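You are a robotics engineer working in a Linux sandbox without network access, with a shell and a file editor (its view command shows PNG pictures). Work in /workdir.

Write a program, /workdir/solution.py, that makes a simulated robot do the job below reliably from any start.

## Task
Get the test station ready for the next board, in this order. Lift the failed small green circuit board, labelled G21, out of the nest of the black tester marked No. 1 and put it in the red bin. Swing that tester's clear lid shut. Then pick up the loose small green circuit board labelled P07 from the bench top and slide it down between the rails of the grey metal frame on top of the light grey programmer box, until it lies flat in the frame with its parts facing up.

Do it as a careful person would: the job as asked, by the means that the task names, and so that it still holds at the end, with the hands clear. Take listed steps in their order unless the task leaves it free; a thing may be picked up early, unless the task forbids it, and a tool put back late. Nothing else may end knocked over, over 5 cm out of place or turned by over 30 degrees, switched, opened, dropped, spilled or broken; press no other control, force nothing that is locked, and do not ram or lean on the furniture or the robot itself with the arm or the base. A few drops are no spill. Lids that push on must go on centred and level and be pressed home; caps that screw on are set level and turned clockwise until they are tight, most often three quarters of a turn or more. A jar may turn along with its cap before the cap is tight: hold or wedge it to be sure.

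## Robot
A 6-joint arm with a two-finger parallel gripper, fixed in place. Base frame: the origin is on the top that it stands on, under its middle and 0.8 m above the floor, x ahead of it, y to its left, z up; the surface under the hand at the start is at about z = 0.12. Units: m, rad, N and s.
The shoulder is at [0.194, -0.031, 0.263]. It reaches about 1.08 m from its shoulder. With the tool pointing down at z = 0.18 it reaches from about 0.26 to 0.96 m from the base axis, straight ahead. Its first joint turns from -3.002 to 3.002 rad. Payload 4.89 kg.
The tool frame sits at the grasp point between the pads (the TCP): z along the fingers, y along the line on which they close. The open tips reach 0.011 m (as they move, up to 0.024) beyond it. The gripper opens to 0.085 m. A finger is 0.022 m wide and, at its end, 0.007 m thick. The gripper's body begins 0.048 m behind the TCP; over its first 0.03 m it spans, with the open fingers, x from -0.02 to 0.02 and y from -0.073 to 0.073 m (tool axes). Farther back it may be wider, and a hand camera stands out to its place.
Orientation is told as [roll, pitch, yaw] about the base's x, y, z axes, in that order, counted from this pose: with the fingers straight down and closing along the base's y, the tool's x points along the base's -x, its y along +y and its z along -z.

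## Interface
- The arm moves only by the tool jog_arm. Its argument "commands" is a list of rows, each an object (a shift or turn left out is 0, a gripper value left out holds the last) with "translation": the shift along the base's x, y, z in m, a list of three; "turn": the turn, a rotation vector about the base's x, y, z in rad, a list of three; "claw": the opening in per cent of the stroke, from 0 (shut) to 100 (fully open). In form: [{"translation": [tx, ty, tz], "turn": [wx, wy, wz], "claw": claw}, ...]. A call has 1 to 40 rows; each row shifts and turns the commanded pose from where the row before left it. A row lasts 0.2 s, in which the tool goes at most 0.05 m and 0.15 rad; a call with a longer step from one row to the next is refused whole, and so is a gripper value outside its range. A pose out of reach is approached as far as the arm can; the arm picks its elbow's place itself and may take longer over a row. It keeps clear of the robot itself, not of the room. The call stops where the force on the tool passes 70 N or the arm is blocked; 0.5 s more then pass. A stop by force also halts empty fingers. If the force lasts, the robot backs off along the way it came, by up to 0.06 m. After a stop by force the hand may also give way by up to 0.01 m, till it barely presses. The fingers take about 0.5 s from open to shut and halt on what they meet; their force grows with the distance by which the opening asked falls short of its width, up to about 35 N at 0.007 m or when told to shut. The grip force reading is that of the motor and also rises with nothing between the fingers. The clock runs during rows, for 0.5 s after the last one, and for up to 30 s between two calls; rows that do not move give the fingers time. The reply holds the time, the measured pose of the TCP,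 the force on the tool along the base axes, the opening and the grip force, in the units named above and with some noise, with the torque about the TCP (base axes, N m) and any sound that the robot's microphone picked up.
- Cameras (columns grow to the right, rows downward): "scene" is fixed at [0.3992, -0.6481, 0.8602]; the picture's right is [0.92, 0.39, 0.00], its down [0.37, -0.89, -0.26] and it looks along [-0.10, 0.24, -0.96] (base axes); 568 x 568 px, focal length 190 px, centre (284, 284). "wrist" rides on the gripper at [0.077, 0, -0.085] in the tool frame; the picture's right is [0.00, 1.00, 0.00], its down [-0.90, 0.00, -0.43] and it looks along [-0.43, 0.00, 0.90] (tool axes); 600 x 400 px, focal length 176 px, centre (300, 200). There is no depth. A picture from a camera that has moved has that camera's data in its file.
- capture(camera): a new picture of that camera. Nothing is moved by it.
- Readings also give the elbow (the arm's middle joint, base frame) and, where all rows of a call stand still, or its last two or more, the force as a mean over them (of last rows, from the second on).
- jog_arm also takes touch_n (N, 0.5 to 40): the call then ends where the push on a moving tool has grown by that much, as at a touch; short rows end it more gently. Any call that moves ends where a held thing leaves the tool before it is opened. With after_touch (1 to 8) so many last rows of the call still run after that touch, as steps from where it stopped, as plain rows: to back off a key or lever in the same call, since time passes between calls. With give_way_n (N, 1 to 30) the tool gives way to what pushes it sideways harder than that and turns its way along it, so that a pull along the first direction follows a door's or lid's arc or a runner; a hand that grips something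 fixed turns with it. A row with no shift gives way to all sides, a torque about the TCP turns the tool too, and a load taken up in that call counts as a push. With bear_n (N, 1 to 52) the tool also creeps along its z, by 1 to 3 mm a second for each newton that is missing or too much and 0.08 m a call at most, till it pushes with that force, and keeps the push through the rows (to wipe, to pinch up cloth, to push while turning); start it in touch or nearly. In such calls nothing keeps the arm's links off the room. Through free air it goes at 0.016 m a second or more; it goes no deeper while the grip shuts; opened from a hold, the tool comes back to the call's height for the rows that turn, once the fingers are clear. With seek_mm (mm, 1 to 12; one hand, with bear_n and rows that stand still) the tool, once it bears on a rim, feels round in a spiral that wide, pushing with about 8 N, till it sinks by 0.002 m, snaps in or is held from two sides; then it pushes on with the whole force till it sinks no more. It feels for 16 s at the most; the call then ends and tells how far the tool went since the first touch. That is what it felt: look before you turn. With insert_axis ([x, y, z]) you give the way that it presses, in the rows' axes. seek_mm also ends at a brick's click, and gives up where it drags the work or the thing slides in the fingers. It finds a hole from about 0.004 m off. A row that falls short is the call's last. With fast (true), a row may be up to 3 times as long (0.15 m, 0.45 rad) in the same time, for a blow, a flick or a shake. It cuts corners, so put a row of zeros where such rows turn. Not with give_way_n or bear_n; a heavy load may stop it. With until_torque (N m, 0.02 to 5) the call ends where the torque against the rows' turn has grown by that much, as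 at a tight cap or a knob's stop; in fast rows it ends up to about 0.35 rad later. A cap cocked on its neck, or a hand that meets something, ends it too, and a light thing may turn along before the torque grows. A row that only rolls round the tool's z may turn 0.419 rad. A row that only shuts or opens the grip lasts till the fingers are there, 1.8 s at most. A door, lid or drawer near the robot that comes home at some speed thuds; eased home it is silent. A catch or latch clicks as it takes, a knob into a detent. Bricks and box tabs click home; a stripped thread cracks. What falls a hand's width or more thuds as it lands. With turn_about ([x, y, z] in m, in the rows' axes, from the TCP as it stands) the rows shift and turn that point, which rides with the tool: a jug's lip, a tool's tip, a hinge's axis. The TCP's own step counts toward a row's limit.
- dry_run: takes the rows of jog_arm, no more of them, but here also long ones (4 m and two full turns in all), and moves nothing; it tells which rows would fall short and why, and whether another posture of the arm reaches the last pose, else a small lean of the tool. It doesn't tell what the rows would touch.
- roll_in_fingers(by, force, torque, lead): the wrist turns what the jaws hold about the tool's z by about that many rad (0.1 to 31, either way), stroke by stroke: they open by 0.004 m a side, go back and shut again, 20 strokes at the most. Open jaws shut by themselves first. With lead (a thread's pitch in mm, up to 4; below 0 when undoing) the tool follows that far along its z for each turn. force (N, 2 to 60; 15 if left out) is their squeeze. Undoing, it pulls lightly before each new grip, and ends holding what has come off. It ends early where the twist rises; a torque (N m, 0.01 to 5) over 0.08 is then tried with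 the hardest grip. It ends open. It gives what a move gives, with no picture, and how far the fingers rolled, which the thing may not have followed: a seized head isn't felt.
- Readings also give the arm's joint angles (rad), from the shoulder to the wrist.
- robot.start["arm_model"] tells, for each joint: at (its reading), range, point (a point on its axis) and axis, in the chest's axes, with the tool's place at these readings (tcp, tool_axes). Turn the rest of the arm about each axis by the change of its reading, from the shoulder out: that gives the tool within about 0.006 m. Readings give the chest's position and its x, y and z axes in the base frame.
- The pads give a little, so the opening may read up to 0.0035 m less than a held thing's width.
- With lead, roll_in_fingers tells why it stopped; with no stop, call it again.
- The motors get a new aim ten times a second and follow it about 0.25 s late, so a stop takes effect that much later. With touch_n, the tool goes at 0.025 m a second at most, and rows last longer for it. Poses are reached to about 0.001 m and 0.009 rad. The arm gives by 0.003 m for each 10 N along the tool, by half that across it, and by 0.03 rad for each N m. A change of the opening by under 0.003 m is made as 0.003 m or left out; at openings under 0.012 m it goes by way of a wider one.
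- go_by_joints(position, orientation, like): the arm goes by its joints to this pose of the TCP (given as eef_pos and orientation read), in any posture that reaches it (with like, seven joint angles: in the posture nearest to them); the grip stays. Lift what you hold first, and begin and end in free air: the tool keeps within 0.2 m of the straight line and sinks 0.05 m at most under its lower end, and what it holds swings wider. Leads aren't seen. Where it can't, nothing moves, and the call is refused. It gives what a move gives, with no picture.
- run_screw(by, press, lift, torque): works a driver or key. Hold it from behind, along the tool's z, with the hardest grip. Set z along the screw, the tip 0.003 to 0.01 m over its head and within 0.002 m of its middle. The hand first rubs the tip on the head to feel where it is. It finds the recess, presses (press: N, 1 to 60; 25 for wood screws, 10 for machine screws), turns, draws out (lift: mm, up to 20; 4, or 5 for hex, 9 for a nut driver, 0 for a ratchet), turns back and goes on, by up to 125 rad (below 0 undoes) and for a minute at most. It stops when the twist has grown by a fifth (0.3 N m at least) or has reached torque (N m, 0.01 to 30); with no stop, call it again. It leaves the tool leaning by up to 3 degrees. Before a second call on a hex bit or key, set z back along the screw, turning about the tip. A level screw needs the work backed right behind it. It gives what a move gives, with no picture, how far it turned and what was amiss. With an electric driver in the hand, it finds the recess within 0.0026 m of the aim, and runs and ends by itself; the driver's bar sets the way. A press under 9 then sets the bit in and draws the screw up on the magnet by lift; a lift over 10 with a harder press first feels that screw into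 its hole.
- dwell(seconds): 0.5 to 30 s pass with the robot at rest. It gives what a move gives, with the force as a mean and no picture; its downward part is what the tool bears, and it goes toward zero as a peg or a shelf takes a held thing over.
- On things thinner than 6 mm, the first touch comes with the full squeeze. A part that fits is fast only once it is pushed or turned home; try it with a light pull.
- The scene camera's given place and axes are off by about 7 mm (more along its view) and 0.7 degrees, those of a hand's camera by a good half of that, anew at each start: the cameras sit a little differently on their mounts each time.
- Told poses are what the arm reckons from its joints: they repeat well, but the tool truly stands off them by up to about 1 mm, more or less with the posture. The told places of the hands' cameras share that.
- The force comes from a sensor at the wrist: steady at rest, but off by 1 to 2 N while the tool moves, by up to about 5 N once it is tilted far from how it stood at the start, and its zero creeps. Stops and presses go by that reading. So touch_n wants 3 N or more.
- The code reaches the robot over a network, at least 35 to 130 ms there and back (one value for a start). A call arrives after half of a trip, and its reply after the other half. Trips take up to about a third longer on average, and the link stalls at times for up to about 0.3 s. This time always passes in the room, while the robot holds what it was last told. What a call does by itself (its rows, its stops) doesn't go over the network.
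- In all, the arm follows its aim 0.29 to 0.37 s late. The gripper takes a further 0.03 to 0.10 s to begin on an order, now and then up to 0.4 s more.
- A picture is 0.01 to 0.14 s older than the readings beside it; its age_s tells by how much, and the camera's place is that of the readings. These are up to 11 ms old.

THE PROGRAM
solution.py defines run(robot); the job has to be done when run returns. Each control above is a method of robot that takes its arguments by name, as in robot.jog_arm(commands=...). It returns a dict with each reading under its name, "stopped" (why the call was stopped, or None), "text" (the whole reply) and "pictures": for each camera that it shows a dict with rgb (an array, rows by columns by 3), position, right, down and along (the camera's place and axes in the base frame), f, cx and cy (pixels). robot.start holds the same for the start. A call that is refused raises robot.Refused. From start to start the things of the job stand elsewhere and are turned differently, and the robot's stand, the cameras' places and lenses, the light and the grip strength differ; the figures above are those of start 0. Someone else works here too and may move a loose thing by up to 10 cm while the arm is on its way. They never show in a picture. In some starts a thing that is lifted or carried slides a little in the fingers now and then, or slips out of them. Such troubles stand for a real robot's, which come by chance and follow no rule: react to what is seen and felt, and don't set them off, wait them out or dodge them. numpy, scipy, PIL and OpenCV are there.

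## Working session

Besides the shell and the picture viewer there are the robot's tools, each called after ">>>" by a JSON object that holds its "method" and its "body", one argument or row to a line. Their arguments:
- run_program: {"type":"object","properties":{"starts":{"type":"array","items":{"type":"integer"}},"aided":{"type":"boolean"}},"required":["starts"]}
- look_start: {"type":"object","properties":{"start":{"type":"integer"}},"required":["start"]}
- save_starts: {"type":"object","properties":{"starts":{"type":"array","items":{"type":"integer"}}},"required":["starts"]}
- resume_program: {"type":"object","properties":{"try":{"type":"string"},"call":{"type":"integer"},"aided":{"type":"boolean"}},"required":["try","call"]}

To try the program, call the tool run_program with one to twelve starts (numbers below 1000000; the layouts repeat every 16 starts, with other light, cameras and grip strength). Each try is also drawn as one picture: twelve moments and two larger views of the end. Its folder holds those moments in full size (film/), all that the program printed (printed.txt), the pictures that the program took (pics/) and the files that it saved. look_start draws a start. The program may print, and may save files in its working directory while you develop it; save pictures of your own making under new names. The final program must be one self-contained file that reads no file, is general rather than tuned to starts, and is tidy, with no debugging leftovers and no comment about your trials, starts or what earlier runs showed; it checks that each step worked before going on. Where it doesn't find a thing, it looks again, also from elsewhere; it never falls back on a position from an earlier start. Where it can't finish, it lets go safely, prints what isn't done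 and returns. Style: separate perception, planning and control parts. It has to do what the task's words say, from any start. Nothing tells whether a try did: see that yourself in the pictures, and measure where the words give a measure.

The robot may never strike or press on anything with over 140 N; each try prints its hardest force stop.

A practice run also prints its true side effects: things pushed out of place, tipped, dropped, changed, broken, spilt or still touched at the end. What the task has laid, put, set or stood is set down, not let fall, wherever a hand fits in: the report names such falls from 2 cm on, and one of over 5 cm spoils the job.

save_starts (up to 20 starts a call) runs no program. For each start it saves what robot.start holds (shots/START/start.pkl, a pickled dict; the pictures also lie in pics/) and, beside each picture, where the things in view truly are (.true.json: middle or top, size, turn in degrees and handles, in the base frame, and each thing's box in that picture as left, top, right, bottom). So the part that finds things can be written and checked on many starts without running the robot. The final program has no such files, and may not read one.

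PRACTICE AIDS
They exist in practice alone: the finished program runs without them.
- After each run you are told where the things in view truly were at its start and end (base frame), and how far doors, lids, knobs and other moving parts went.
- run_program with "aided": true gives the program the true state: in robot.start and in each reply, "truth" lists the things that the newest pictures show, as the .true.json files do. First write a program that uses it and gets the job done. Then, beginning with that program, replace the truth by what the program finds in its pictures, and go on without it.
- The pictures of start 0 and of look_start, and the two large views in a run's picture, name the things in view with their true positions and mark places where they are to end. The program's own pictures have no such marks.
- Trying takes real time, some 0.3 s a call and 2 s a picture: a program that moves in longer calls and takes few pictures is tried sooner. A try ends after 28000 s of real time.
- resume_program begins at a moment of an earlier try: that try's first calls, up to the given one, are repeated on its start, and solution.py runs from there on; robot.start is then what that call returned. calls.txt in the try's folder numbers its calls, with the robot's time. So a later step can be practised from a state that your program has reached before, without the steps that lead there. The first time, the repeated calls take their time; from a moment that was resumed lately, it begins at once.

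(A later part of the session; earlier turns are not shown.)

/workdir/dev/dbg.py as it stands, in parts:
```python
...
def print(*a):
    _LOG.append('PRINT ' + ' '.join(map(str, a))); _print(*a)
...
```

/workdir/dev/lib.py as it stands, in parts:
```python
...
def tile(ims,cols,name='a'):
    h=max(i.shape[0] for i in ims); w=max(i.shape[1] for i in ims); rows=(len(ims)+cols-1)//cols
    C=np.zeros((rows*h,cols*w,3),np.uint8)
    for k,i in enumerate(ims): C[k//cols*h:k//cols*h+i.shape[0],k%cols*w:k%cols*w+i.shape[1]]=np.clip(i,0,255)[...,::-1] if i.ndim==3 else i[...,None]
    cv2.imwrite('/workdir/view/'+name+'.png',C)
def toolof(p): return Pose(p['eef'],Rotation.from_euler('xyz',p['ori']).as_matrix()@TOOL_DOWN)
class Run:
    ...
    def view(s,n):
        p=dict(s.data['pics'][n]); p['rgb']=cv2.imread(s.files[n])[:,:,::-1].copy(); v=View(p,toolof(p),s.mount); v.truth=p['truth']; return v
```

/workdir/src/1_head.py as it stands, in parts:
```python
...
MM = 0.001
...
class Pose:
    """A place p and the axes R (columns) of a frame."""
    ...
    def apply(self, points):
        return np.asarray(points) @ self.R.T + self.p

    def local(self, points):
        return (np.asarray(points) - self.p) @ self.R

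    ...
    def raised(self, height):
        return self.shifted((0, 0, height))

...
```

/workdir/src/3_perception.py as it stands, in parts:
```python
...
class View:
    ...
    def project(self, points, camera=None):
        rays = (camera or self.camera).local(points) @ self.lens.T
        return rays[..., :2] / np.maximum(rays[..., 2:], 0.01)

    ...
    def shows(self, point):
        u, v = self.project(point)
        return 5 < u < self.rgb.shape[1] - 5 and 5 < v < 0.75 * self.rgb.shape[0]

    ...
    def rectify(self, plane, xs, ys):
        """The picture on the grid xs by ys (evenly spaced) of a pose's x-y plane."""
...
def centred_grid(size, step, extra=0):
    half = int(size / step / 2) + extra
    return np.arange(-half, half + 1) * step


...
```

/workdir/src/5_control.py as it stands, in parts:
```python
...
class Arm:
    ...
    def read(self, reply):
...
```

>>> {"method": "run_program", "body": {
  "starts": [11,12,13,14,15,16],
  "aided": true
}}

```text
start 11: the program ran to its end; ended at 75 s after 58 calls; force stops 0; side effects: board g was dropped, not set down; circuit board was let fall 6 cm into its place; picture: runs/018_start11/film.png
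truly, at the start (base frame, m): circuit board middle [0.114, -0.778, 0.147], turned 180.0 degrees; reject bin middle [0.324, -0.049, 0.063], turned -39.0 degrees; far tester lid middle [0.3, -0.777, 0.202], turned to 128.0 degrees (shut 0.0, open 128.0); circuit board middle [0.37, -0.253, 0.005], turned 180.0 degrees; programmer nest top [0.251, -0.512, 0.204], turned -90.0 degrees; far tester probe nest middle [0.125, -0.766, 0.129], slid to -0.0 (shut 0.0, open 0.004); tray clamp pad middle [0.232, -0.951, 0.439], slid to -0.0 (shut 0.0, open 0.02)
truly, at the end (base frame, m): circuit board middle [0.1, -0.768, 0.145], turned -160.0 degrees; reject bin middle [0.324, -0.049, 0.063], turned -39.0 degrees; far tester lid middle [0.3, -0.777, 0.202], turned to 128.0 degrees (shut 0.0, open 128.0); circuit board middle [0.37, -0.253, 0.005], turned 180.0 degrees; programmer nest top [0.251, -0.512, 0.204], turned -90.0 degrees; tray clamp pad middle [0.232, -0.951, 0.439], slid to -0.0 (shut 0.0, open 0.02); far tester probe nest middle [0.125, -0.766, 0.129], slid to -0.0 (shut 0.0, open 0.004); far tester power switch middle [-0.024, -0.813, 0.136], turned to 90.0 degrees (shut 0.0, open 90.0); far tester start button middle [-0.088, -0.822, 0.131], slid to -0.0 (shut 0.0, open 0.004); far tester reset button middle [-0.088, -0.868, 0.131], slid to -0.0 (shut 0.0, open 0.004); circuit board middle [0.311, -1.098, 0.442], turned -179.0 degrees; turner head middle [-0.274, -0.616, 0.154], turned to 0.0 degrees (shut 0.0, open 180.0)
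truly, parts that move: far tester lid turns from 0 (shut) to 128 (open) degrees: 128 at the start, 128 to 128 on the way, 128 at the end; far tester probe nest slides from 0 (shut) to 4 (open) mm: -0 at the start, -0 to -0 on the way, -0 at the end; tray clamp pad slides from 0 (shut) to 20 (open) mm: -0 at the start, -0 to -0 on the way, -0 at the end; turner jaw switch turns from 0 (shut) to 90 (open) degrees: 0 at the start, 0 to 0 on the way, 0 at the end; far tester power switch turns from 0 (shut) to 90 (open) degrees: 90 at the start, 90 to 90 on the way, 90 at the end; near tester lid turns from 0 (shut) to 128 (open) degrees: 128 at the start, 128 to 128 on the way, 128 at the end; programmer power switch turns from 0 (shut) to 90 (open) degrees: 90 at the start, 90 to 90 on the way, 90 at the end; near tester probe nest slides from 0 (shut) to 4 (open) mm: -0 at the start, -0 to -0 on the way, -0 at the end
G21: the arm did not get through (out of reach)
Stopped: the arm did not get through (out of reach). Not done: put board G21 in the red bin; shut the tester's lid; put board P07 in the programmer.

start 12: the program ran to its end; ended at 182 s after 127 calls; force stops 0; side effects: none; picture: runs/018_start12/film.png
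truly, at the start (base frame, m): circuit board middle [0.064, -0.728, 0.147], turned 180.0 degrees; reject bin middle [0.47, -0.031, 0.063], turned -179.0 degrees; far tester lid middle [0.25, -0.727, 0.202], turned to 128.0 degrees (shut 0.0, open 128.0); circuit board middle [0.32, -0.231, 0.005], turned 180.0 degrees; programmer nest top [0.201, -0.462, 0.204], turned -90.0 degrees
truly, at the end (base frame, m): circuit board middle [0.479, -0.03, 0.009], turned 92.0 degrees; reject bin middle [0.47, -0.031, 0.063], turned -178.0 degrees; far tester lid middle [0.084, -0.727, 0.169], turned to -0.0 degrees (shut 0.0, open 128.0); circuit board middle [0.202, -0.462, 0.209], turned -89.0 degrees; programmer nest top [0.201, -0.462, 0.204], turned -90.0 degrees; far tester probe nest middle [0.075, -0.716, 0.129], slid to -0.0 (shut 0.0, open 0.004); thing middle [0.325, -0.322, 0.028], turned 180.0 degrees; thing middle [0.38, -0.322, 0.028], turned 180.0 degrees; tray clamp pad middle [0.182, -0.901, 0.439], slid to -0.0 (shut 0.0, open 0.02)
truly, parts that move: far tester lid turns from 0 (shut) to 128 (open) degrees: 128 at the start, -0 to 128 on the way, -0 at the end; tray clamp pad slides from 0 (shut) to 20 (open) mm: -0 at the start, -0 to -0 on the way, -0 at the end; far tester probe nest slides from 0 (shut) to 4 (open) mm: -0 at the start, -0 to 0.4 on the way, -0 at the end; far tester power switch turns from 0 (shut) to 90 (open) degrees: 90 at the start, 90 to 90 on the way, 90 at the end; near tester lid turns from 0 (shut) to 128 (open) degrees: 128 at the start, 128 to 128 on the way, 128 at the end; far tester start button slides from 0 (shut) to 4 (open) mm: -0 at the start, -0 to -0 on the way, -0 at the end; far tester reset button slides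 from 0 (shut) to 4 (open) mm: -0 at the start, -0 to -0 on the way, -0 at the end; air shut-off lever turns from 0 (shut) to 90 (open) degrees: 0 at the start, 0 to 0 on the way, 0 at the end
P07: board P07 is not where it was seen
The job is done.

start 13: the program ran to its end; ended at 178 s after 132 calls; force stops 0; side effects: board g was dropped, not set down; circuit board was let fall 21 cm into its place; picture: runs/018_start13/film.png
truly, at the start (base frame, m): circuit board middle [0.164, -0.728, 0.147], turned 180.0 degrees; reject bin middle [0.35, 0.052, 0.063], turned -91.0 degrees; far tester lid middle [0.35, -0.727, 0.202], turned to 128.0 degrees (shut 0.0, open 128.0); circuit board middle [0.429, -0.176, 0.005], turned -105.0 degrees; programmer nest top [0.301, -0.462, 0.204], turned -90.0 degrees; programmer power switch middle [0.285, -0.266, 0.103], turned to 90.0 degrees (shut 0.0, open 90.0)
truly, at the end (base frame, m): circuit board middle [0.288, 0.034, 0.009], turned 63.0 degrees; reject bin middle [0.35, 0.052, 0.063], turned -91.0 degrees; far tester lid middle [0.183, -0.727, 0.169], turned to -0.0 degrees (shut 0.0, open 128.0); circuit board middle [0.301, -0.462, 0.209], turned -90.0 degrees; programmer nest top [0.301, -0.462, 0.204], turned -90.0 degrees; far tester probe nest middle [0.175, -0.716, 0.129], slid to -0.0 (shut 0.0, open 0.004); thing middle [0.48, -0.323, 0.028], turned 180.0 degrees; tray clamp pad middle [0.282, -0.901, 0.439], slid to -0.0 (shut 0.0, open 0.02)
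truly, parts that move: far tester lid turns from 0 (shut) to 128 (open) degrees: 128 at the start, -0 to 128 on the way, -0 at the end; programmer power switch turns from 0 (shut) to 90 (open) degrees: 90 at the start, 90 to 90 on the way, 90 at the end; far tester probe nest slides from 0 (shut) to 4 (open) mm: -0 at the start, -0 to -0 on the way, -0 at the end; tray clamp pad slides from 0 (shut) to 20 (open) mm: -0 at the start, -0 to -0 on the way, -0 at the end; far tester power switch turns from 0 (shut) to 90 (open) degrees: 90 at the start, 90 to 90 on the way, 90 at the end; near tester lid turns from 0 (shut) to 128 (open) degrees: 128 at the start, 128 to 128 on the way, 128 at the end; near tester power switch turns from 0 (shut) to 90 (open) degrees: 90 at the start, 90 to 90 on the way, 90 at the end; near tester probe nest slides from 0 (shut) to 4 (open) mm: -0 at the start, -0 to -0 on the way, -0 at the end
The job is done.

start 14: the program ran to its end; ended at 4299 s after 2917 calls; force stops 0; side effects: none; picture: runs/018_start14/film.png
truly, at the start (base frame, m): circuit board middle [0.114, -0.728, 0.147], turned 180.0 degrees; reject bin middle [0.477, 0.068, 0.063], turned 118.0 degrees; far tester lid middle [0.3, -0.727, 0.202], turned to 128.0 degrees (shut 0.0, open 128.0); circuit board middle [0.37, -0.206, 0.005], turned 180.0 degrees; programmer nest top [0.251, -0.462, 0.204], turned -90.0 degrees
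truly, at the end (base frame, m): circuit board middle [0.062, -0.643, 0.134], turned 17.0 degrees; reject bin middle [0.477, 0.068, 0.063], turned 118.0 degrees; far tester lid middle [0.3, -0.727, 0.202], turned to 128.0 degrees (shut 0.0, open 128.0); circuit board middle [0.37, -0.206, 0.005], turned 180.0 degrees; programmer nest top [0.251, -0.462, 0.204], turned -90.0 degrees; programmer power switch middle [0.235, -0.266, 0.103], turned to 90.0 degrees (shut 0.0, open 90.0); programmer write button middle [0.145, -0.271, 0.103], slid to -0.0 (shut 0.0, open 0.004); thing middle [0.375, -0.323, 0.028], turned 180.0 degrees; thing middle [0.43, -0.323, 0.028], turned 180.0 degrees; thing middle [0.485, -0.323, 0.028], turned 180.0 degrees
truly, parts that move: far tester lid turns from 0 (shut) to 128 (open) degrees: 128 at the start, 128 to 128 on the way, 128 at the end; tray clamp pad slides from 0 (shut) to 20 (open) mm: -0 at the start, -0 to -0 on the way, -0 at the end; far tester probe nest slides from 0 (shut) to 4 (open) mm: -0 at the start, -0 to -0 on the way, -0 at the end; far tester power switch turns from 0 (shut) to 90 (open) degrees: 90 at the start, 90 to 90 on the way, 90 at the end; programmer power switch turns from 0 (shut) to 90 (open) degrees: 90 at the start, 90 to 90 on the way, 90 at the end; near tester lid turns from 0 (shut) to 128 (open) degrees: 128 at the start, 128 to 128 on the way, 128 at the end; near tester probe nest slides from 0 (shut) to 4 (open) mm: -0 at the start, -0 to -0 on the way, -0 at the end; far tester start button slides from 0 (shut) to 4 (open) mm: -0 at the start, -0 to -0 on the way, -0 at the end
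G21: board G21 was not found
G21: board G21 was not found
G21: board G21 was not found
G21: board G21 was not found
G21: board G21 was not found
G21: board G21 is not where it was seen
G21: board G21 was not found
G21: board G21 was not found
G21: board G21 was not found
G21: board G21 was not found
G21: board G21 was not found
G21: board G21 was not found
G21: board G21 was not found
G21: board G21 is not where it was seen
G21: board G21 is not where it was seen
G21: board G21 was not found
G21: board G21 was not found
G21: board G21 was not found
G21: board G21 was not found
G21: board G21 was not found
G21: board G21 was not found
G21: board G21 is not where it was seen
G21: board G21 was not found
G21: board G21 was not found
G21: board G21 is not where it was seen
G21: board G21 is not where it was seen
G21: board G21 is not where it was seen
G21: board G21 was not found
G21: board G21 was not found
G21: board G21 is not where it was seen
G21: board G21 was not found
G21: board G21 was not found
G21: board G21 was not found
G21: board G21 was not found
G21: board G21 was not found
G21: board G21 was not found
G21: board G21 was not found
G21: board G21 was not found
G21: board G21 was not found
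G21: board G21 was not found
G21: board G21 was not found
G21: board G21 was not found
G21: board G21 was not found
G21: board G21 is not where it was seen
Stopped: board G21 could not be put away. Not done: put board G21 in the red bin; shut the tester's lid; put board P07 in the programmer.

start 15: the program ran to its end; ended at 4046 s after 2779 calls; force stops 0; side effects: board g was dropped, not set down; circuit board was let fall 11 cm into its place; picture: runs/018_start15/film.png
truly, at the start (base frame, m): circuit board middle [0.164, -0.728, 0.147], turned 180.0 degrees; reject bin middle [0.57, 0.092, 0.063], turned 24.0 degrees; far tester lid middle [0.35, -0.727, 0.202], turned to 128.0 degrees (shut 0.0, open 128.0); circuit board middle [0.42, -0.23, 0.005], turned 180.0 degrees; programmer nest top [0.301, -0.462, 0.204], turned -90.0 degrees
truly, at the end (base frame, m): circuit board middle [0.23, -0.583, 0.133], turned -160.0 degrees; reject bin middle [0.57, 0.092, 0.063], turned 24.0 degrees; far tester lid middle [0.35, -0.727, 0.202], turned to 128.0 degrees (shut 0.0, open 128.0); circuit board middle [0.42, -0.23, 0.005], turned 180.0 degrees; programmer nest top [0.301, -0.462, 0.204], turned -90.0 degrees; programmer power switch middle [0.285, -0.266, 0.103], turned to 90.0 degrees (shut 0.0, open 90.0); programmer write button middle [0.195, -0.271, 0.103], slid to -0.0 (shut 0.0, open 0.004); thing middle [0.425, -0.322, 0.028], turned 180.0 degrees; turner jaw switch middle [0.05, -0.252, 0.04], turned to 0.0 degrees (shut 0.0, open 90.0); thing middle [0.48, -0.322, 0.028], turned 180.0 degrees; thing middle [0.535, -0.322, 0.028], turned 180.0 degrees
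truly, parts that move: far tester lid turns from 0 (shut) to 128 (open) degrees: 128 at the start, 128 to 128 on the way, 128 at the end; far tester probe nest slides from 0 (shut) to 4 (open) mm: -0 at the start, -0 to -0 on the way, -0 at the end; tray clamp pad slides from 0 (shut) to 20 (open) mm: -0 at the start, -0 to -0 on the way, -0 at the end; programmer power switch turns from 0 (shut) to 90 (open) degrees: 90 at the start, 90 to 90 on the way, 90 at the end; programmer write button slides from 0 (shut) to 4 (open) mm: -0 at the start, -0 to -0 on the way, -0 at the end; far tester power switch turns from 0 (shut) to 90 (open) degrees: 90 at the start, 90 to 90 on the way, 90 at the end; near tester lid turns from 0 (shut) to 128 (open) degrees: 128 at the start, 128 to 128 on the way, 128 at the end; near tester probe nest slides from 0 (shut) to 4 (open) mm: -0 at the start, -0 to -0 on the way, -0 at the end
G21: board G21 is not where it was seen
G21: board G21 was not found
G21: board G21 was not found
G21: board G21 was not found
G21: board G21 is not where it was seen
G21: board G21 was not found
G21: board G21 was not found
G21: board G21 was not found
G21: board G21 is not where it was seen
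G21: board G21 was not found
G21: board G21 was not found
G21: board G21 is not where it was seen
G21: board G21 was not found
G21: board G21 is not where it was seen
G21: board G21 was not found
G21: board G21 was not found
G21: board G21 was not found
G21: board G21 is not where it was seen
G21: board G21 was not found
G21: board G21 is not where it was seen
G21: board G21 was not found
G21: board G21 was not found
G21: board G21 was not found
G21: board G21 was not found
G21: board G21 was not found
G21: board G21 was not found
G21: board G21 was not found
G21: board G21 was not found
G21: board G21 was not found
G21: board G21 was not found
G21: board G21 was not found
G21: board G21 was not found
G21: board G21 is not where it was seen
G21: board G21 is not where it was seen
G21: board G21 was not found
G21: board G21 is not where it was seen
G21: board G21 was not found
G21: board G21 was not found
G21: board G21 was not found
G21: board G21 was not found
G21: board G21 was not found
G21: board G21 was not found
G21: board G21 was not found
G21: board G21 was not found
Stopped: board G21 could not be put away. Not done: put board G21 in the red bin; shut the tester's lid; put board P07 in the programmer.

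start 16: the program ran to its end; ended at 544 s after 517 calls; force stops 0; side effects: board g was dropped, not set down; circuit board was let fall 10 cm into its place; picture: runs/018_start16/film.png
truly, at the start (base frame, m): circuit board middle [0.164, -0.728, 0.147], turned 180.0 degrees; reject bin middle [0.461, 0.007, 0.063], turned 64.0 degrees; far tester lid middle [0.35, -0.727, 0.202], turned to 128.0 degrees (shut 0.0, open 128.0); circuit board middle [0.436, -0.177, 0.005], turned -26.0 degrees; programmer nest top [0.301, -0.462, 0.204], turned -90.0 degrees; far tester start button middle [-0.038, -0.772, 0.131], slid to -0.0 (shut 0.0, open 0.004); far tester reset button middle [-0.038, -0.818, 0.131], slid to -0.0 (shut 0.0, open 0.004); far tester power switch middle [0.026, -0.763, 0.136], turned to 90.0 degrees (shut 0.0, open 90.0); turner head middle [-0.225, -0.566, 0.154], turned to 0.0 degrees (shut 0.0, open 180.0); turner jaw middle [-0.242, -0.517, 0.155], slid to -0.0 (shut 0.0, open 0.009); far tester probe nest middle [0.175, -0.716, 0.129], slid to -0.0 (shut 0.0, open 0.004); tray clamp pad middle [0.282, -0.901, 0.439], slid to -0.0 (shut 0.0, open 0.02); circuit board middle [0.213, -1.048, 0.442], turned 180.0 degrees
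truly, at the end (base frame, m): circuit board middle [0.179, -0.69, 0.145], turned 176.0 degrees; reject bin middle [0.461, 0.007, 0.063], turned 64.0 degrees; far tester lid middle [0.35, -0.727, 0.202], turned to 128.0 degrees (shut 0.0, open 128.0); circuit board middle [0.436, -0.177, 0.005], turned -26.0 degrees; programmer nest top [0.301, -0.462, 0.204], turned -90.0 degrees; far tester probe nest middle [0.175, -0.716, 0.129], slid to -0.0 (shut 0.0, open 0.004); tray clamp pad middle [0.282, -0.901, 0.439], slid to -0.0 (shut 0.0, open 0.02); far tester power switch middle [0.026, -0.763, 0.136], turned to 90.0 degrees (shut 0.0, open 90.0); far tester start button middle [-0.038, -0.772, 0.131], slid to -0.0 (shut 0.0, open 0.004); far tester reset button middle [-0.038, -0.818, 0.131], slid to -0.0 (shut 0.0, open 0.004); circuit board middle [0.213, -1.048, 0.442], turned 180.0 degrees; circuit board middle [0.287, -1.048, 0.442], turned -179.0 degrees; circuit board middle [0.361, -1.048, 0.442], turned -180.0 degrees; thing middle [0.45, -0.722, 0.045], turned 180.0 degrees; air shut-off lever middle [0.112, -0.993, 0.084], turned to 0.0 degrees (shut 0.0, open 90.0)
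truly, parts that move: far tester lid turns from 0 (shut) to 128 (open) degrees: 128 at the start, 128 to 128 on the way, 128 at the end; far tester start button slides from 0 (shut) to 4 (open) mm: -0 at the start, -0 to -0 on the way, -0 at the end; far tester reset button slides from 0 (shut) to 4 (open) mm: -0 at the start, -0 to -0 on the way, -0 at the end; far tester power switch turns from 0 (shut) to 90 (open) degrees: 90 at the start, 90 to 90 on the way, 90 at the end; turner head turns from 0 (shut) to 180 (open) degrees: 0 at the start, 0 to 0 on the way, 0 at the end; turner jaw slides from 0 (shut) to 9 (open) mm: -0 at the start, -0 to -0 on the way, -0 at the end; far tester probe nest slides from 0 (shut) to 4 (open) mm: -0 at the start, -0 to 1.9 on the way, -0 at the end; tray clamp pad slides from 0 (shut) to 20 (open) mm: -0 at the start, -0 to -0 on the way, -0 at the end
G21: the fingers did not get down beside board G21
G21: board G21 is not where it was seen
G21: the fingers did not get down beside board G21
G21: the fingers did not get down beside board G21
G21: board G21 is not where it was seen
G21: the fingers missed board G21
G21: board G21 is not where it was seen
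G21: the fingers did not get down beside board G21
G21: board G21 is not where it was seen
G21: the fingers missed board G21
G21: board G21 is not where it was seen
G21: board G21 is not where it was seen
G21: board G21 is not where it was seen
G21: board G21 is not where it was seen
G21: board G21 is not where it was seen
G21: board G21 is not where it was seen
G21: board G21 is not where it was seen
G21: board G21 is not where it was seen
G21: board G21 is not where it was seen
G21: board G21 is not where it was seen
G21: board G21 is not where it was seen
G21: board G21 is not where it was seen
G21: board G21 is not where it was seen
G21: board G21 is not where it was seen
G21: board G21 is not where it was seen
G21: board G21 is not where it was seen
G21: board G21 is not where it was seen
G21: board G21 is not where it was seen
G21: board G21 is not where it was seen
G21: board G21 is not where it was seen
G21: board G21 is not where it was seen
G21: board G21 is not where it was seen
G21: board G21 is not where it was seen
G21: board G21 is not where it was seen
G21: board G21 is not where it was seen
G21: board G21 is not where it was seen
G21: board G21 is not where it was seen
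G21: board G21 is not where it was seen
G21: board G21 is not where it was seen
G21: board G21 is not where it was seen
G21: board G21 is not where it was seen
G21: board G21 is not where it was seen
G21: board G21 is not where it was seen
G21: board G21 is not where it was seen
Stopped: board G21 could not be put away. Not done: put board G21 in the red bin; shut the tester's lid; put board P07 in the programmer.
```

```bash
cd /workdir; du -sh runs; for s in 11 12 13 14 15 16; do echo == $s; grep -A7 '^DROP' runs/018_start$s/log.txt | grep 'DROP\|pic\|heard\|RAISED' | cut -c1-150 | head -24; done; tail -12 runs/018_start11/log.txt | cut -c1-200
```

```text
1.3G	runs
== 11
DROP G21 row 3 of 12
put_in_bin RAISED the board slipped out of the fingers
  #42 pic c [0.1, -0.768, 0.145] -160.0 16 r [0.324, -0.049, 0.063] -39.0  c [0.37, -0.253, 0.005] 180.0 
== 12
DROP P07 row 0 of 40
put_in_frame RAISED the board slipped out of the fingers
  #96 pic c [0.479, -0.03, 0.009] 92.0  r [0.47, -0.031, 0.063] -178.0  c [0.409, -0.223, 0.005] -179.0 
== 13
DROP G21 row 19 of 27
  #42 t=59.4 n=23 [0.3658, -0.0098, 0.2602] [0, 5, 54] F[0.2, -0.2, -0.3] op 0.0648 heard: thud
put_in_bin RAISED the board slipped out of the fingers
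  #44 pic c [0.288, 0.034, 0.009] 63.0 174 r [0.35, 0.052, 0.063] -91.0  c [0.429, -0.176, 0.005] -105.0 
DROP P07 row 0 of 4
put_in_frame RAISED the board slipped out of the fingers
  #81 pic c [0.288, 0.034, 0.009] 63.0 174 r [0.35, 0.052, 0.063] -91.0  c [0.428, -0.176, 0.005] -104.0 
DROP P07 row 10 of 18
put_in_frame RAISED the board slipped out of the fingers
  #101 pic c [0.288, 0.034, 0.009] 63.0 174 r [0.35, 0.052, 0.063] -91.0  c [0.487, -0.162, 0.005] 178.0 
== 14
DROP G21 row 8 of 12
put_in_bin RAISED the board slipped out of the fingers
  #42 pic c [0.062, -0.643, 0.134] 17.0 162 r [0.477, 0.068, 0.063] 118.0  c [0.37, -0.206, 0.005] 180.0 
== 15
DROP G21 row 6 of 12
  #40 t=51.8 n=10 [0.239, -0.4579, 0.2604] [0, -12, -90] F[-0.4, 0.3, -0.2] op 0.0648 heard: thud
put_in_bin RAISED the board slipped out of the fingers
  #42 pic c [0.23, -0.583, 0.133] -160.0 11 r [0.57, 0.092, 0.063] 24.0  c [0.42, -0.23, 0.005] 180.0 
== 16
DROP G21 row 3 of 12
  #40 t=52.3 n=7 [0.2197, -0.5654, 0.2598] [0, -12, -91] F[-0.3, -0.4, 0.7] op 0.0654 heard: thud
put_in_bin RAISED the board slipped out of the fingers
  #42 pic c [0.18, -0.689, 0.145] 173.0 12 r [0.461, 0.007, 0.063] 64.0  c [0.436, -0.177, 0.005] -26.0 
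sight_board(<0.1005 -0.7680 0.1420 yaw -159.1 tilt 0.0>, 0.0150) -> <0.1010 -0.7677 0.1407 yaw -158.9 tilt 16.3>
read_label(<0.1010 -0.7677 0.1407 yaw -158.9 tilt 16.3>, [G21, P07]) -> G21
  #54 t=70.0 n=2 [0.0892, -0.7531, 0.1837] [15, -6, -72] F[1.1, 0.6, 1.9] op 0.068 
  #55 pic c [0.1, -0.768, 0.145] -160.0 16 r [0.324, -0.049, 0.063] -39.0  c [0.37, -0.253, 0.005] 180.0 
sight_board(<0.1010 -0.7677 0.1420 yaw -158.9 tilt 0.0>, 0.0150) -> <0.1010 -0.7678 0.1404 yaw -159.0 tilt 16.2>
read_label(<0.1010 -0.7678 0.1404 yaw -159.0 tilt 16.2>, [G21, P07]) -> G21
  #56 t=71.9 n=1 [0.0865, -0.7542, 0.1806] [14, -6, -72] F[-4.0, -1.0, 10.1] op 0.0688 
pick RAISED the arm did not get through (out of reach)
PRINT G21: the arm did not get through (out of reach)
  #57 t=73.6 n=5 [0.0893, -0.7532, 0.2749] [15, -6, -72] F[0.7, 0.2, 0.0] op 0.0669 
PRINT Stopped: the arm did not get through (out of reach). Not done: put board G21 in the red bin; shut the tester's lid; put board P07 in the programmer.
  #58 t=74.9 n=3 [0.089, -0.7534, 0.3791] [15, -6, -72] F[0.5, 0.5, 0.2] op 0.0669 
```

```bash
cd /workdir && python - <<'E'
exec(open('dev/lib.py').read())
ims=[]
for s,ks in ((11,(0,3)),(14,(0,1)),(15,(0,1)),(16,(0,3))):
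    R=Run(f'018_start{s}'); ids=[n for n in R.ids if n>=42]
    for k in ks:
        v=R.view(ids[k]); ims.append(cv2.resize(v.rgb[:270,100:500],None,fx=1.25,fy=1.25,interpolation=cv2.INTER_CUBIC))
tile(ims,4)
E
for s in 14 15 16; do cd runs/018_start$s; ls pics | wc -l; cd ../..; done; grep -n -A32 '^DROP' runs/018_start16/log.txt | cut -c1-170 | head -60
```

```text
1976
1884
332
47:DROP G21 row 3 of 12
48-  #40 t=52.3 n=7 [0.2197, -0.5654, 0.2598] [0, -12, -91] F[-0.3, -0.4, 0.7] op 0.0654 heard: thud
49-put_in_bin RAISED the board slipped out of the fingers
50-PRINT G21: the board slipped out of the fingers
51-  #41 t=53.4 n=2 [0.2195, -0.5656, 0.28] [0, -12, -91] F[-0.2, 0.0, -0.1] op 0.0654 
52-  #42 pic c [0.18, -0.689, 0.145] 173.0 12 r [0.461, 0.007, 0.063] 64.0  c [0.436, -0.177, 0.005] -26.0 
53-sight_board(<0.2197 -0.5654 0.1210 yaw -0.0 tilt 0.0>, 0.0250) -> None
54-sight_board(<0.4191 -0.4832 0.0920 yaw 18.0 tilt 0.0>, 0.0250) -> None
55-sight_board(<0.1851 -0.5972 0.1210 yaw -162.0 tilt 0.0>, 0.0250) -> None
56-sight_board(<0.3681 -0.5792 0.2780 yaw 135.0 tilt 0.0>, 0.0250) -> None
57-sight_board(<0.2841 -0.4742 0.2040 yaw -171.0 tilt 0.0>, 0.0250) -> None
58-sight_board(<-0.0159 -0.5072 0.0000 yaw 99.0 tilt 0.0>, 0.0250) -> None
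59-sight_board(<0.5001 -0.7442 0.0000 yaw -9.0 tilt 0.0>, 0.0250) -> None
60-  #44 t=59.0 n=15 [0.1564, -0.5648, 0.2615] [0, 0, 179] F[0.0, -0.3, 0.6] op 0.0654 
61-  #45 pic c [0.18, -0.689, 0.145] 173.0 12 r [0.461, 0.007, 0.063] 64.0  c [0.436, -0.177, 0.005] -26.0 
62-sight_board(<0.2197 -0.5654 0.1210 yaw -0.0 tilt 0.0>, 0.0250) -> None
63-sight_board(<0.1777 -0.6952 0.1420 yaw 171.0 tilt 0.0>, 0.0250) -> <0.1803 -0.6883 0.1402 yaw 172.2 tilt 11.3>
64-read_label(<0.1803 -0.6883 0.1402 yaw 172.2 tilt 11.3>, [G21, P07]) -> G21
65-find_board(G21) -> F<0.1803 -0.6883 0.1402 yaw 172.2 tilt 11.3>
66-  #46 t=61.7 n=1 [0.1565, -0.5647, 0.2617] [0, 0, 180] F[0.1, -0.3, 0.8] op 0.068 
67-  #48 t=65.5 n=14 [0.1789, -0.6683, 0.2615] [12, -10, -100] F[-0.6, 0.5, 0.3] op 0.068 
68-  #49 t=66.6 n=2 [0.1786, -0.6684, 0.2219] [11, -10, -100] F[-0.6, 0.2, 0.9] op 0.068 
69-  #50 pic c [0.18, -0.689, 0.145] 173.0 12 r [0.461, 0.007, 0.063] 64.0  c [0.436, -0.177, 0.005] -26.0 
70-sight_board(<0.1803 -0.6883 0.1420 yaw 172.2 tilt 0.0>, 0.0150) -> <0.1803 -0.6882 0.1404 yaw 172.3 tilt 11.6>
71-read_label(<0.1803 -0.6882 0.1404 yaw 172.3 tilt 11.6>, [G21, P07]) -> G21
72-  #51 t=68.0 n=2 [0.1786, -0.6687, 0.1822] [12, -10, -100] F[-0.1, 0.1, 1.3] op 0.068 
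73-  #52 pic c [0.18, -0.689, 0.145] 173.0 12 r [0.461, 0.007, 0.063] 64.0  c [0.436, -0.177, 0.005] -26.0 
74-sight_board(<0.1803 -0.6882 0.1420 yaw 172.3 tilt 0.0>, 0.0150) -> <0.1804 -0.6884 0.1403 yaw 172.4 tilt 11.7>
75-read_label(<0.1804 -0.6884 0.1403 yaw 172.4 tilt 11.7>, [G21, P07]) -> G21
76-  #53 t=69.2 n=1 [0.1787, -0.6685, 0.1741] [12, -10, -100] F[-0.6, 0.3, 1.4] op 0.068 
77-  #54 t=71.1 n=6 [0.1785, -0.6686, 0.1626] [12, -10, -100] F[0.5, 0.3, 3.1] op 0.0684 stopped in row 6: the force on the tool changed by as much as was asked; the comm
78-feel(<0.1787 -0.6684 0.1564 yaw -97.9 tilt 164.4>) -> 0.0062
79-  #55 t=72.0 n=1 [0.1787, -0.6687, 0.165] [12, -10, -100] F[-0.1, -0.1, 0.0] op 0.068 
```

View /workdir/view/a.png

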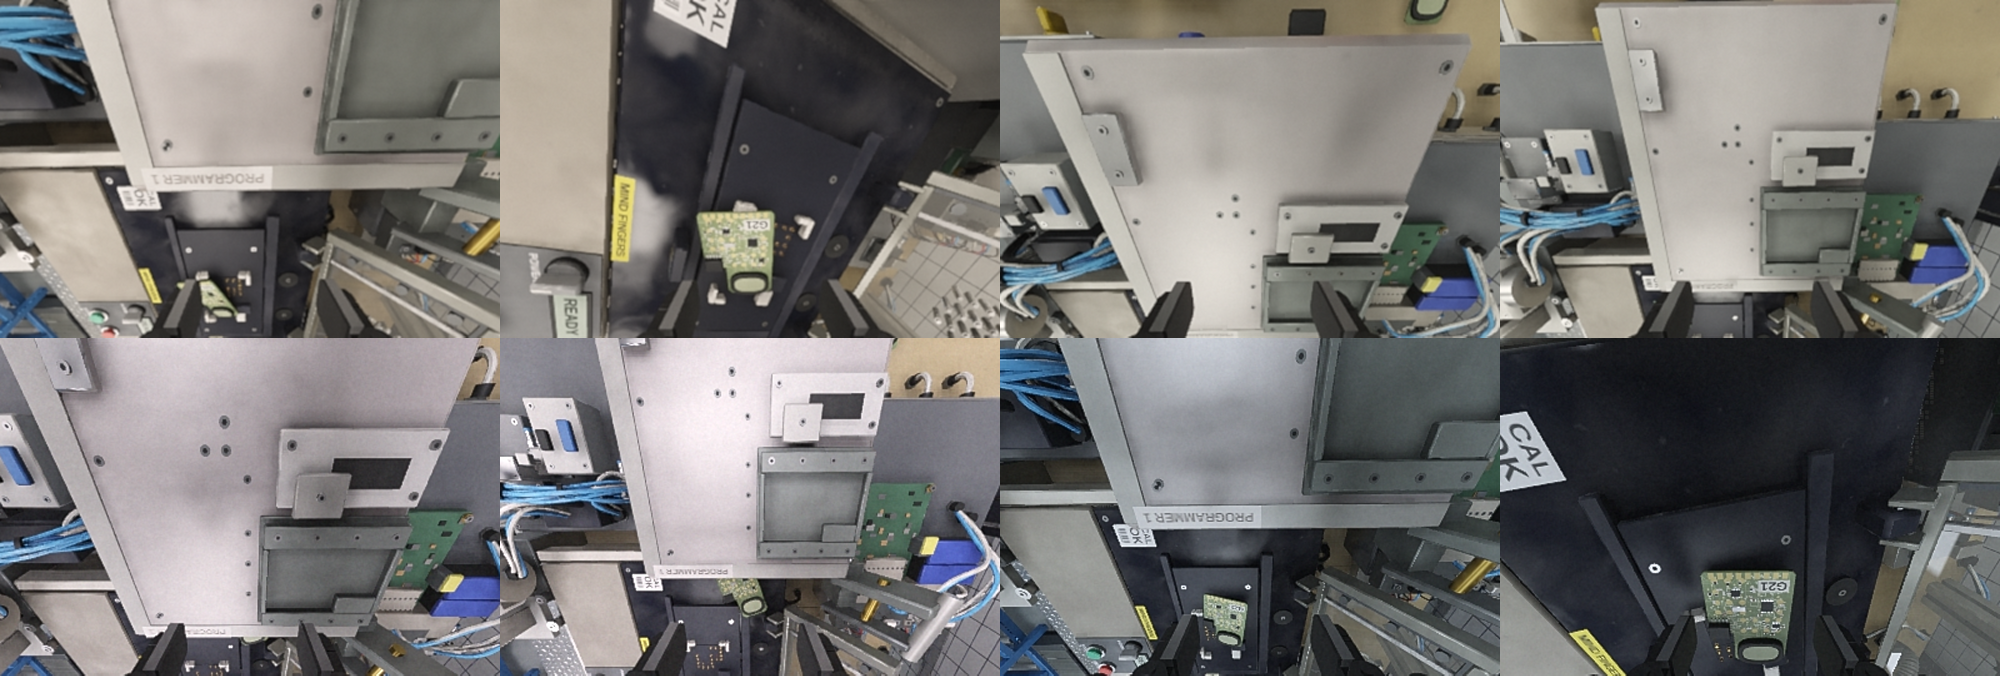

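```bash
cd /workdir && python - <<'E'
exec(open('dev/lib.py').read())
def best(d,tgt,k=1,lim=120):
    R=Run(d); out=[]
    for n in R.ids[:lim]:
        p=R.data['pics'][n]; cam=toolof(p)@R.mount
        c=R.scene.tester.apply(tgt)
        out.append((np.linalg.norm(cam.p[:2]-c[:2])+0.2*abs(cam.p[2]-0.33),n))
    return R,[n for _,n in sorted(out)[:k]]
ims=[]
for d,tgt,after in (('018_start14',(-0.05,0.085,0),42),('018_start15',(0.06,0.14,0),42),('018_start16',(0,0,0),42),('018_start13',(0,0,0),0)):
    R,ns=best(d,tgt,60)
    n=[n for n in ns if n>=after][0]; v=R.view(n); print(d,n,R.scene.tester.local(v.camera.p))
    xs=np.arange(-160,130,0.6)*MM; ys=-np.arange(-200,130,0.6)*MM
    im=v.rectify(R.scene.tester.raised(0.131),xs,ys); im=(255*(im/255)**0.55).astype(np.uint8).copy()
    for x in range(-150,131,50): cv2.line(im,(int((x+160)/.6),0),(int((x+160)/.6),12),(255,0,0))
    for y in range(-100,201,50): cv2.line(im,(0,int((200-y)/.6)),(12,int((200-y)/.6)),(255,0,0))
    ims.append(im)
tile(ims,4)
E
```

```text
018_start14 75 [-0.0376  0.0272  0.4008]
018_start15 149 [-0.0096  0.1088  0.4051]
018_start16 310 [0.0025 0.1497 0.3479]
018_start13 25 [-0.0008  0.0575  0.4145]
```

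View /workdir/view/a.png

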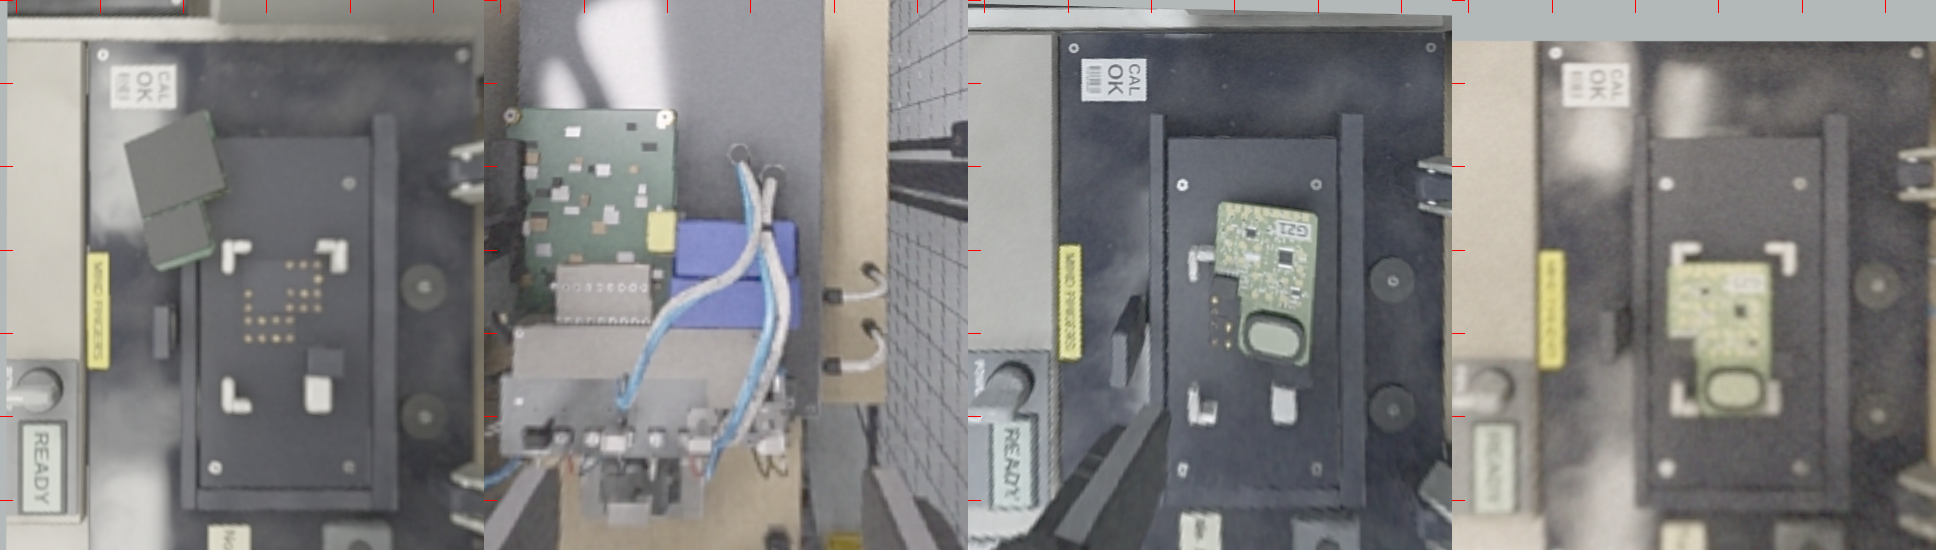

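```bash
cd /workdir && rm -rf runs/018_start14/pics/[1-9]???_* runs/018_start15/pics/[1-9]???_* && python - <<'E'
exec(open('dev/lib.py').read())
R=Run('018_start14'); T=R.scene.tester
vs=[]; seen=[]
for n in R.ids[:70]:
    if n<42: continue
    p=R.data['pics'][n]; c=T.local((toolof(p)@R.mount).p)
    if np.hypot(*c[:2])<0.26 and all(np.linalg.norm(c-s)>0.02 for s in seen): seen.append(c); vs.append(R.view(n)); print(n,c)
rois={'rail R end':(69,128,24,20),'rail R -y':(70,-102,24,20),'rail L -y':(-47,-102,20,20),'peg TL':(-20,46,26,26),'peg TR':(38,46,26,26),'peg BL':(-20,-38,26,26),'peg BR':(31,-37,22,24),'pins':(0,5,36,24),'catch':(-63,0,18,40),'screw':(48,90,12,12),'round':(95,28,12,12),'beige edge':(-110,13,24,80),'power':(-138,-33,30,30),'ready':(-140,-85,30,50),'block':(33,-18,26,20)}
zs=np.arange(0.112,0.18,0.001)
for nm,(x,y,w,l) in rois.items():
    sc=[]
    for z in zs:
        ims=[v.rectify(T@Pose((x*MM,y*MM,z)),centred_grid(w*MM,.0005),centred_grid(l*MM,.0005)).mean(2) for v in vs if v.shows(T.apply((x*MM,y*MM,z))) and v.project(T.apply((x*MM,y*MM,z)))[1]<215]
        A=np.array([(i-i.mean()).ravel()/np.linalg.norm(i-i.mean()) for i in ims]); C=A@A.T
        sc.append(np.mean(np.sort(C[np.triu_indices(len(A),1)])[len(A)//2:]) if len(A)>1 else 0)
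    print(nm,len(ims),'z=%.3f'%zs[np.argmax(sc)],'%.2f'%max(sc))
E
```

```text
66 [0.082  0.229  0.4005]
69 [-0.0373  0.2275  0.4006]
75 [-0.0376  0.0272  0.4008]
108 [0.034  0.1016 0.4002]
rail R end 4 z=0.130 0.90
rail R -y 2 z=0.178 0.88
rail L -y 2 z=0.112 nan
peg TL 3 z=0.140 0.93
peg TR 4 z=0.140 0.91
peg BL 2 z=0.160 0.94
peg BR 3 z=0.141 0.98
pins 4 z=0.136 0.84
catch 3 z=0.156 0.50
screw 4 z=0.132 0.96
round 2 z=0.173 0.97
beige edge 3 z=0.121 0.91
power 0 z=0.163 0.72
ready 0 z=0.112 nan
block 4 z=0.141 0.96
numpy/_core/fromnumeric.py:3860: RuntimeWarning: Mean of empty slice.
  return _methods._mean(a, axis=axis, dtype=dtype,
numpy/_core/_methods.py:144: RuntimeWarning: invalid value encountered in divide
  ret = ret.dtype.type(ret / rcount)
```

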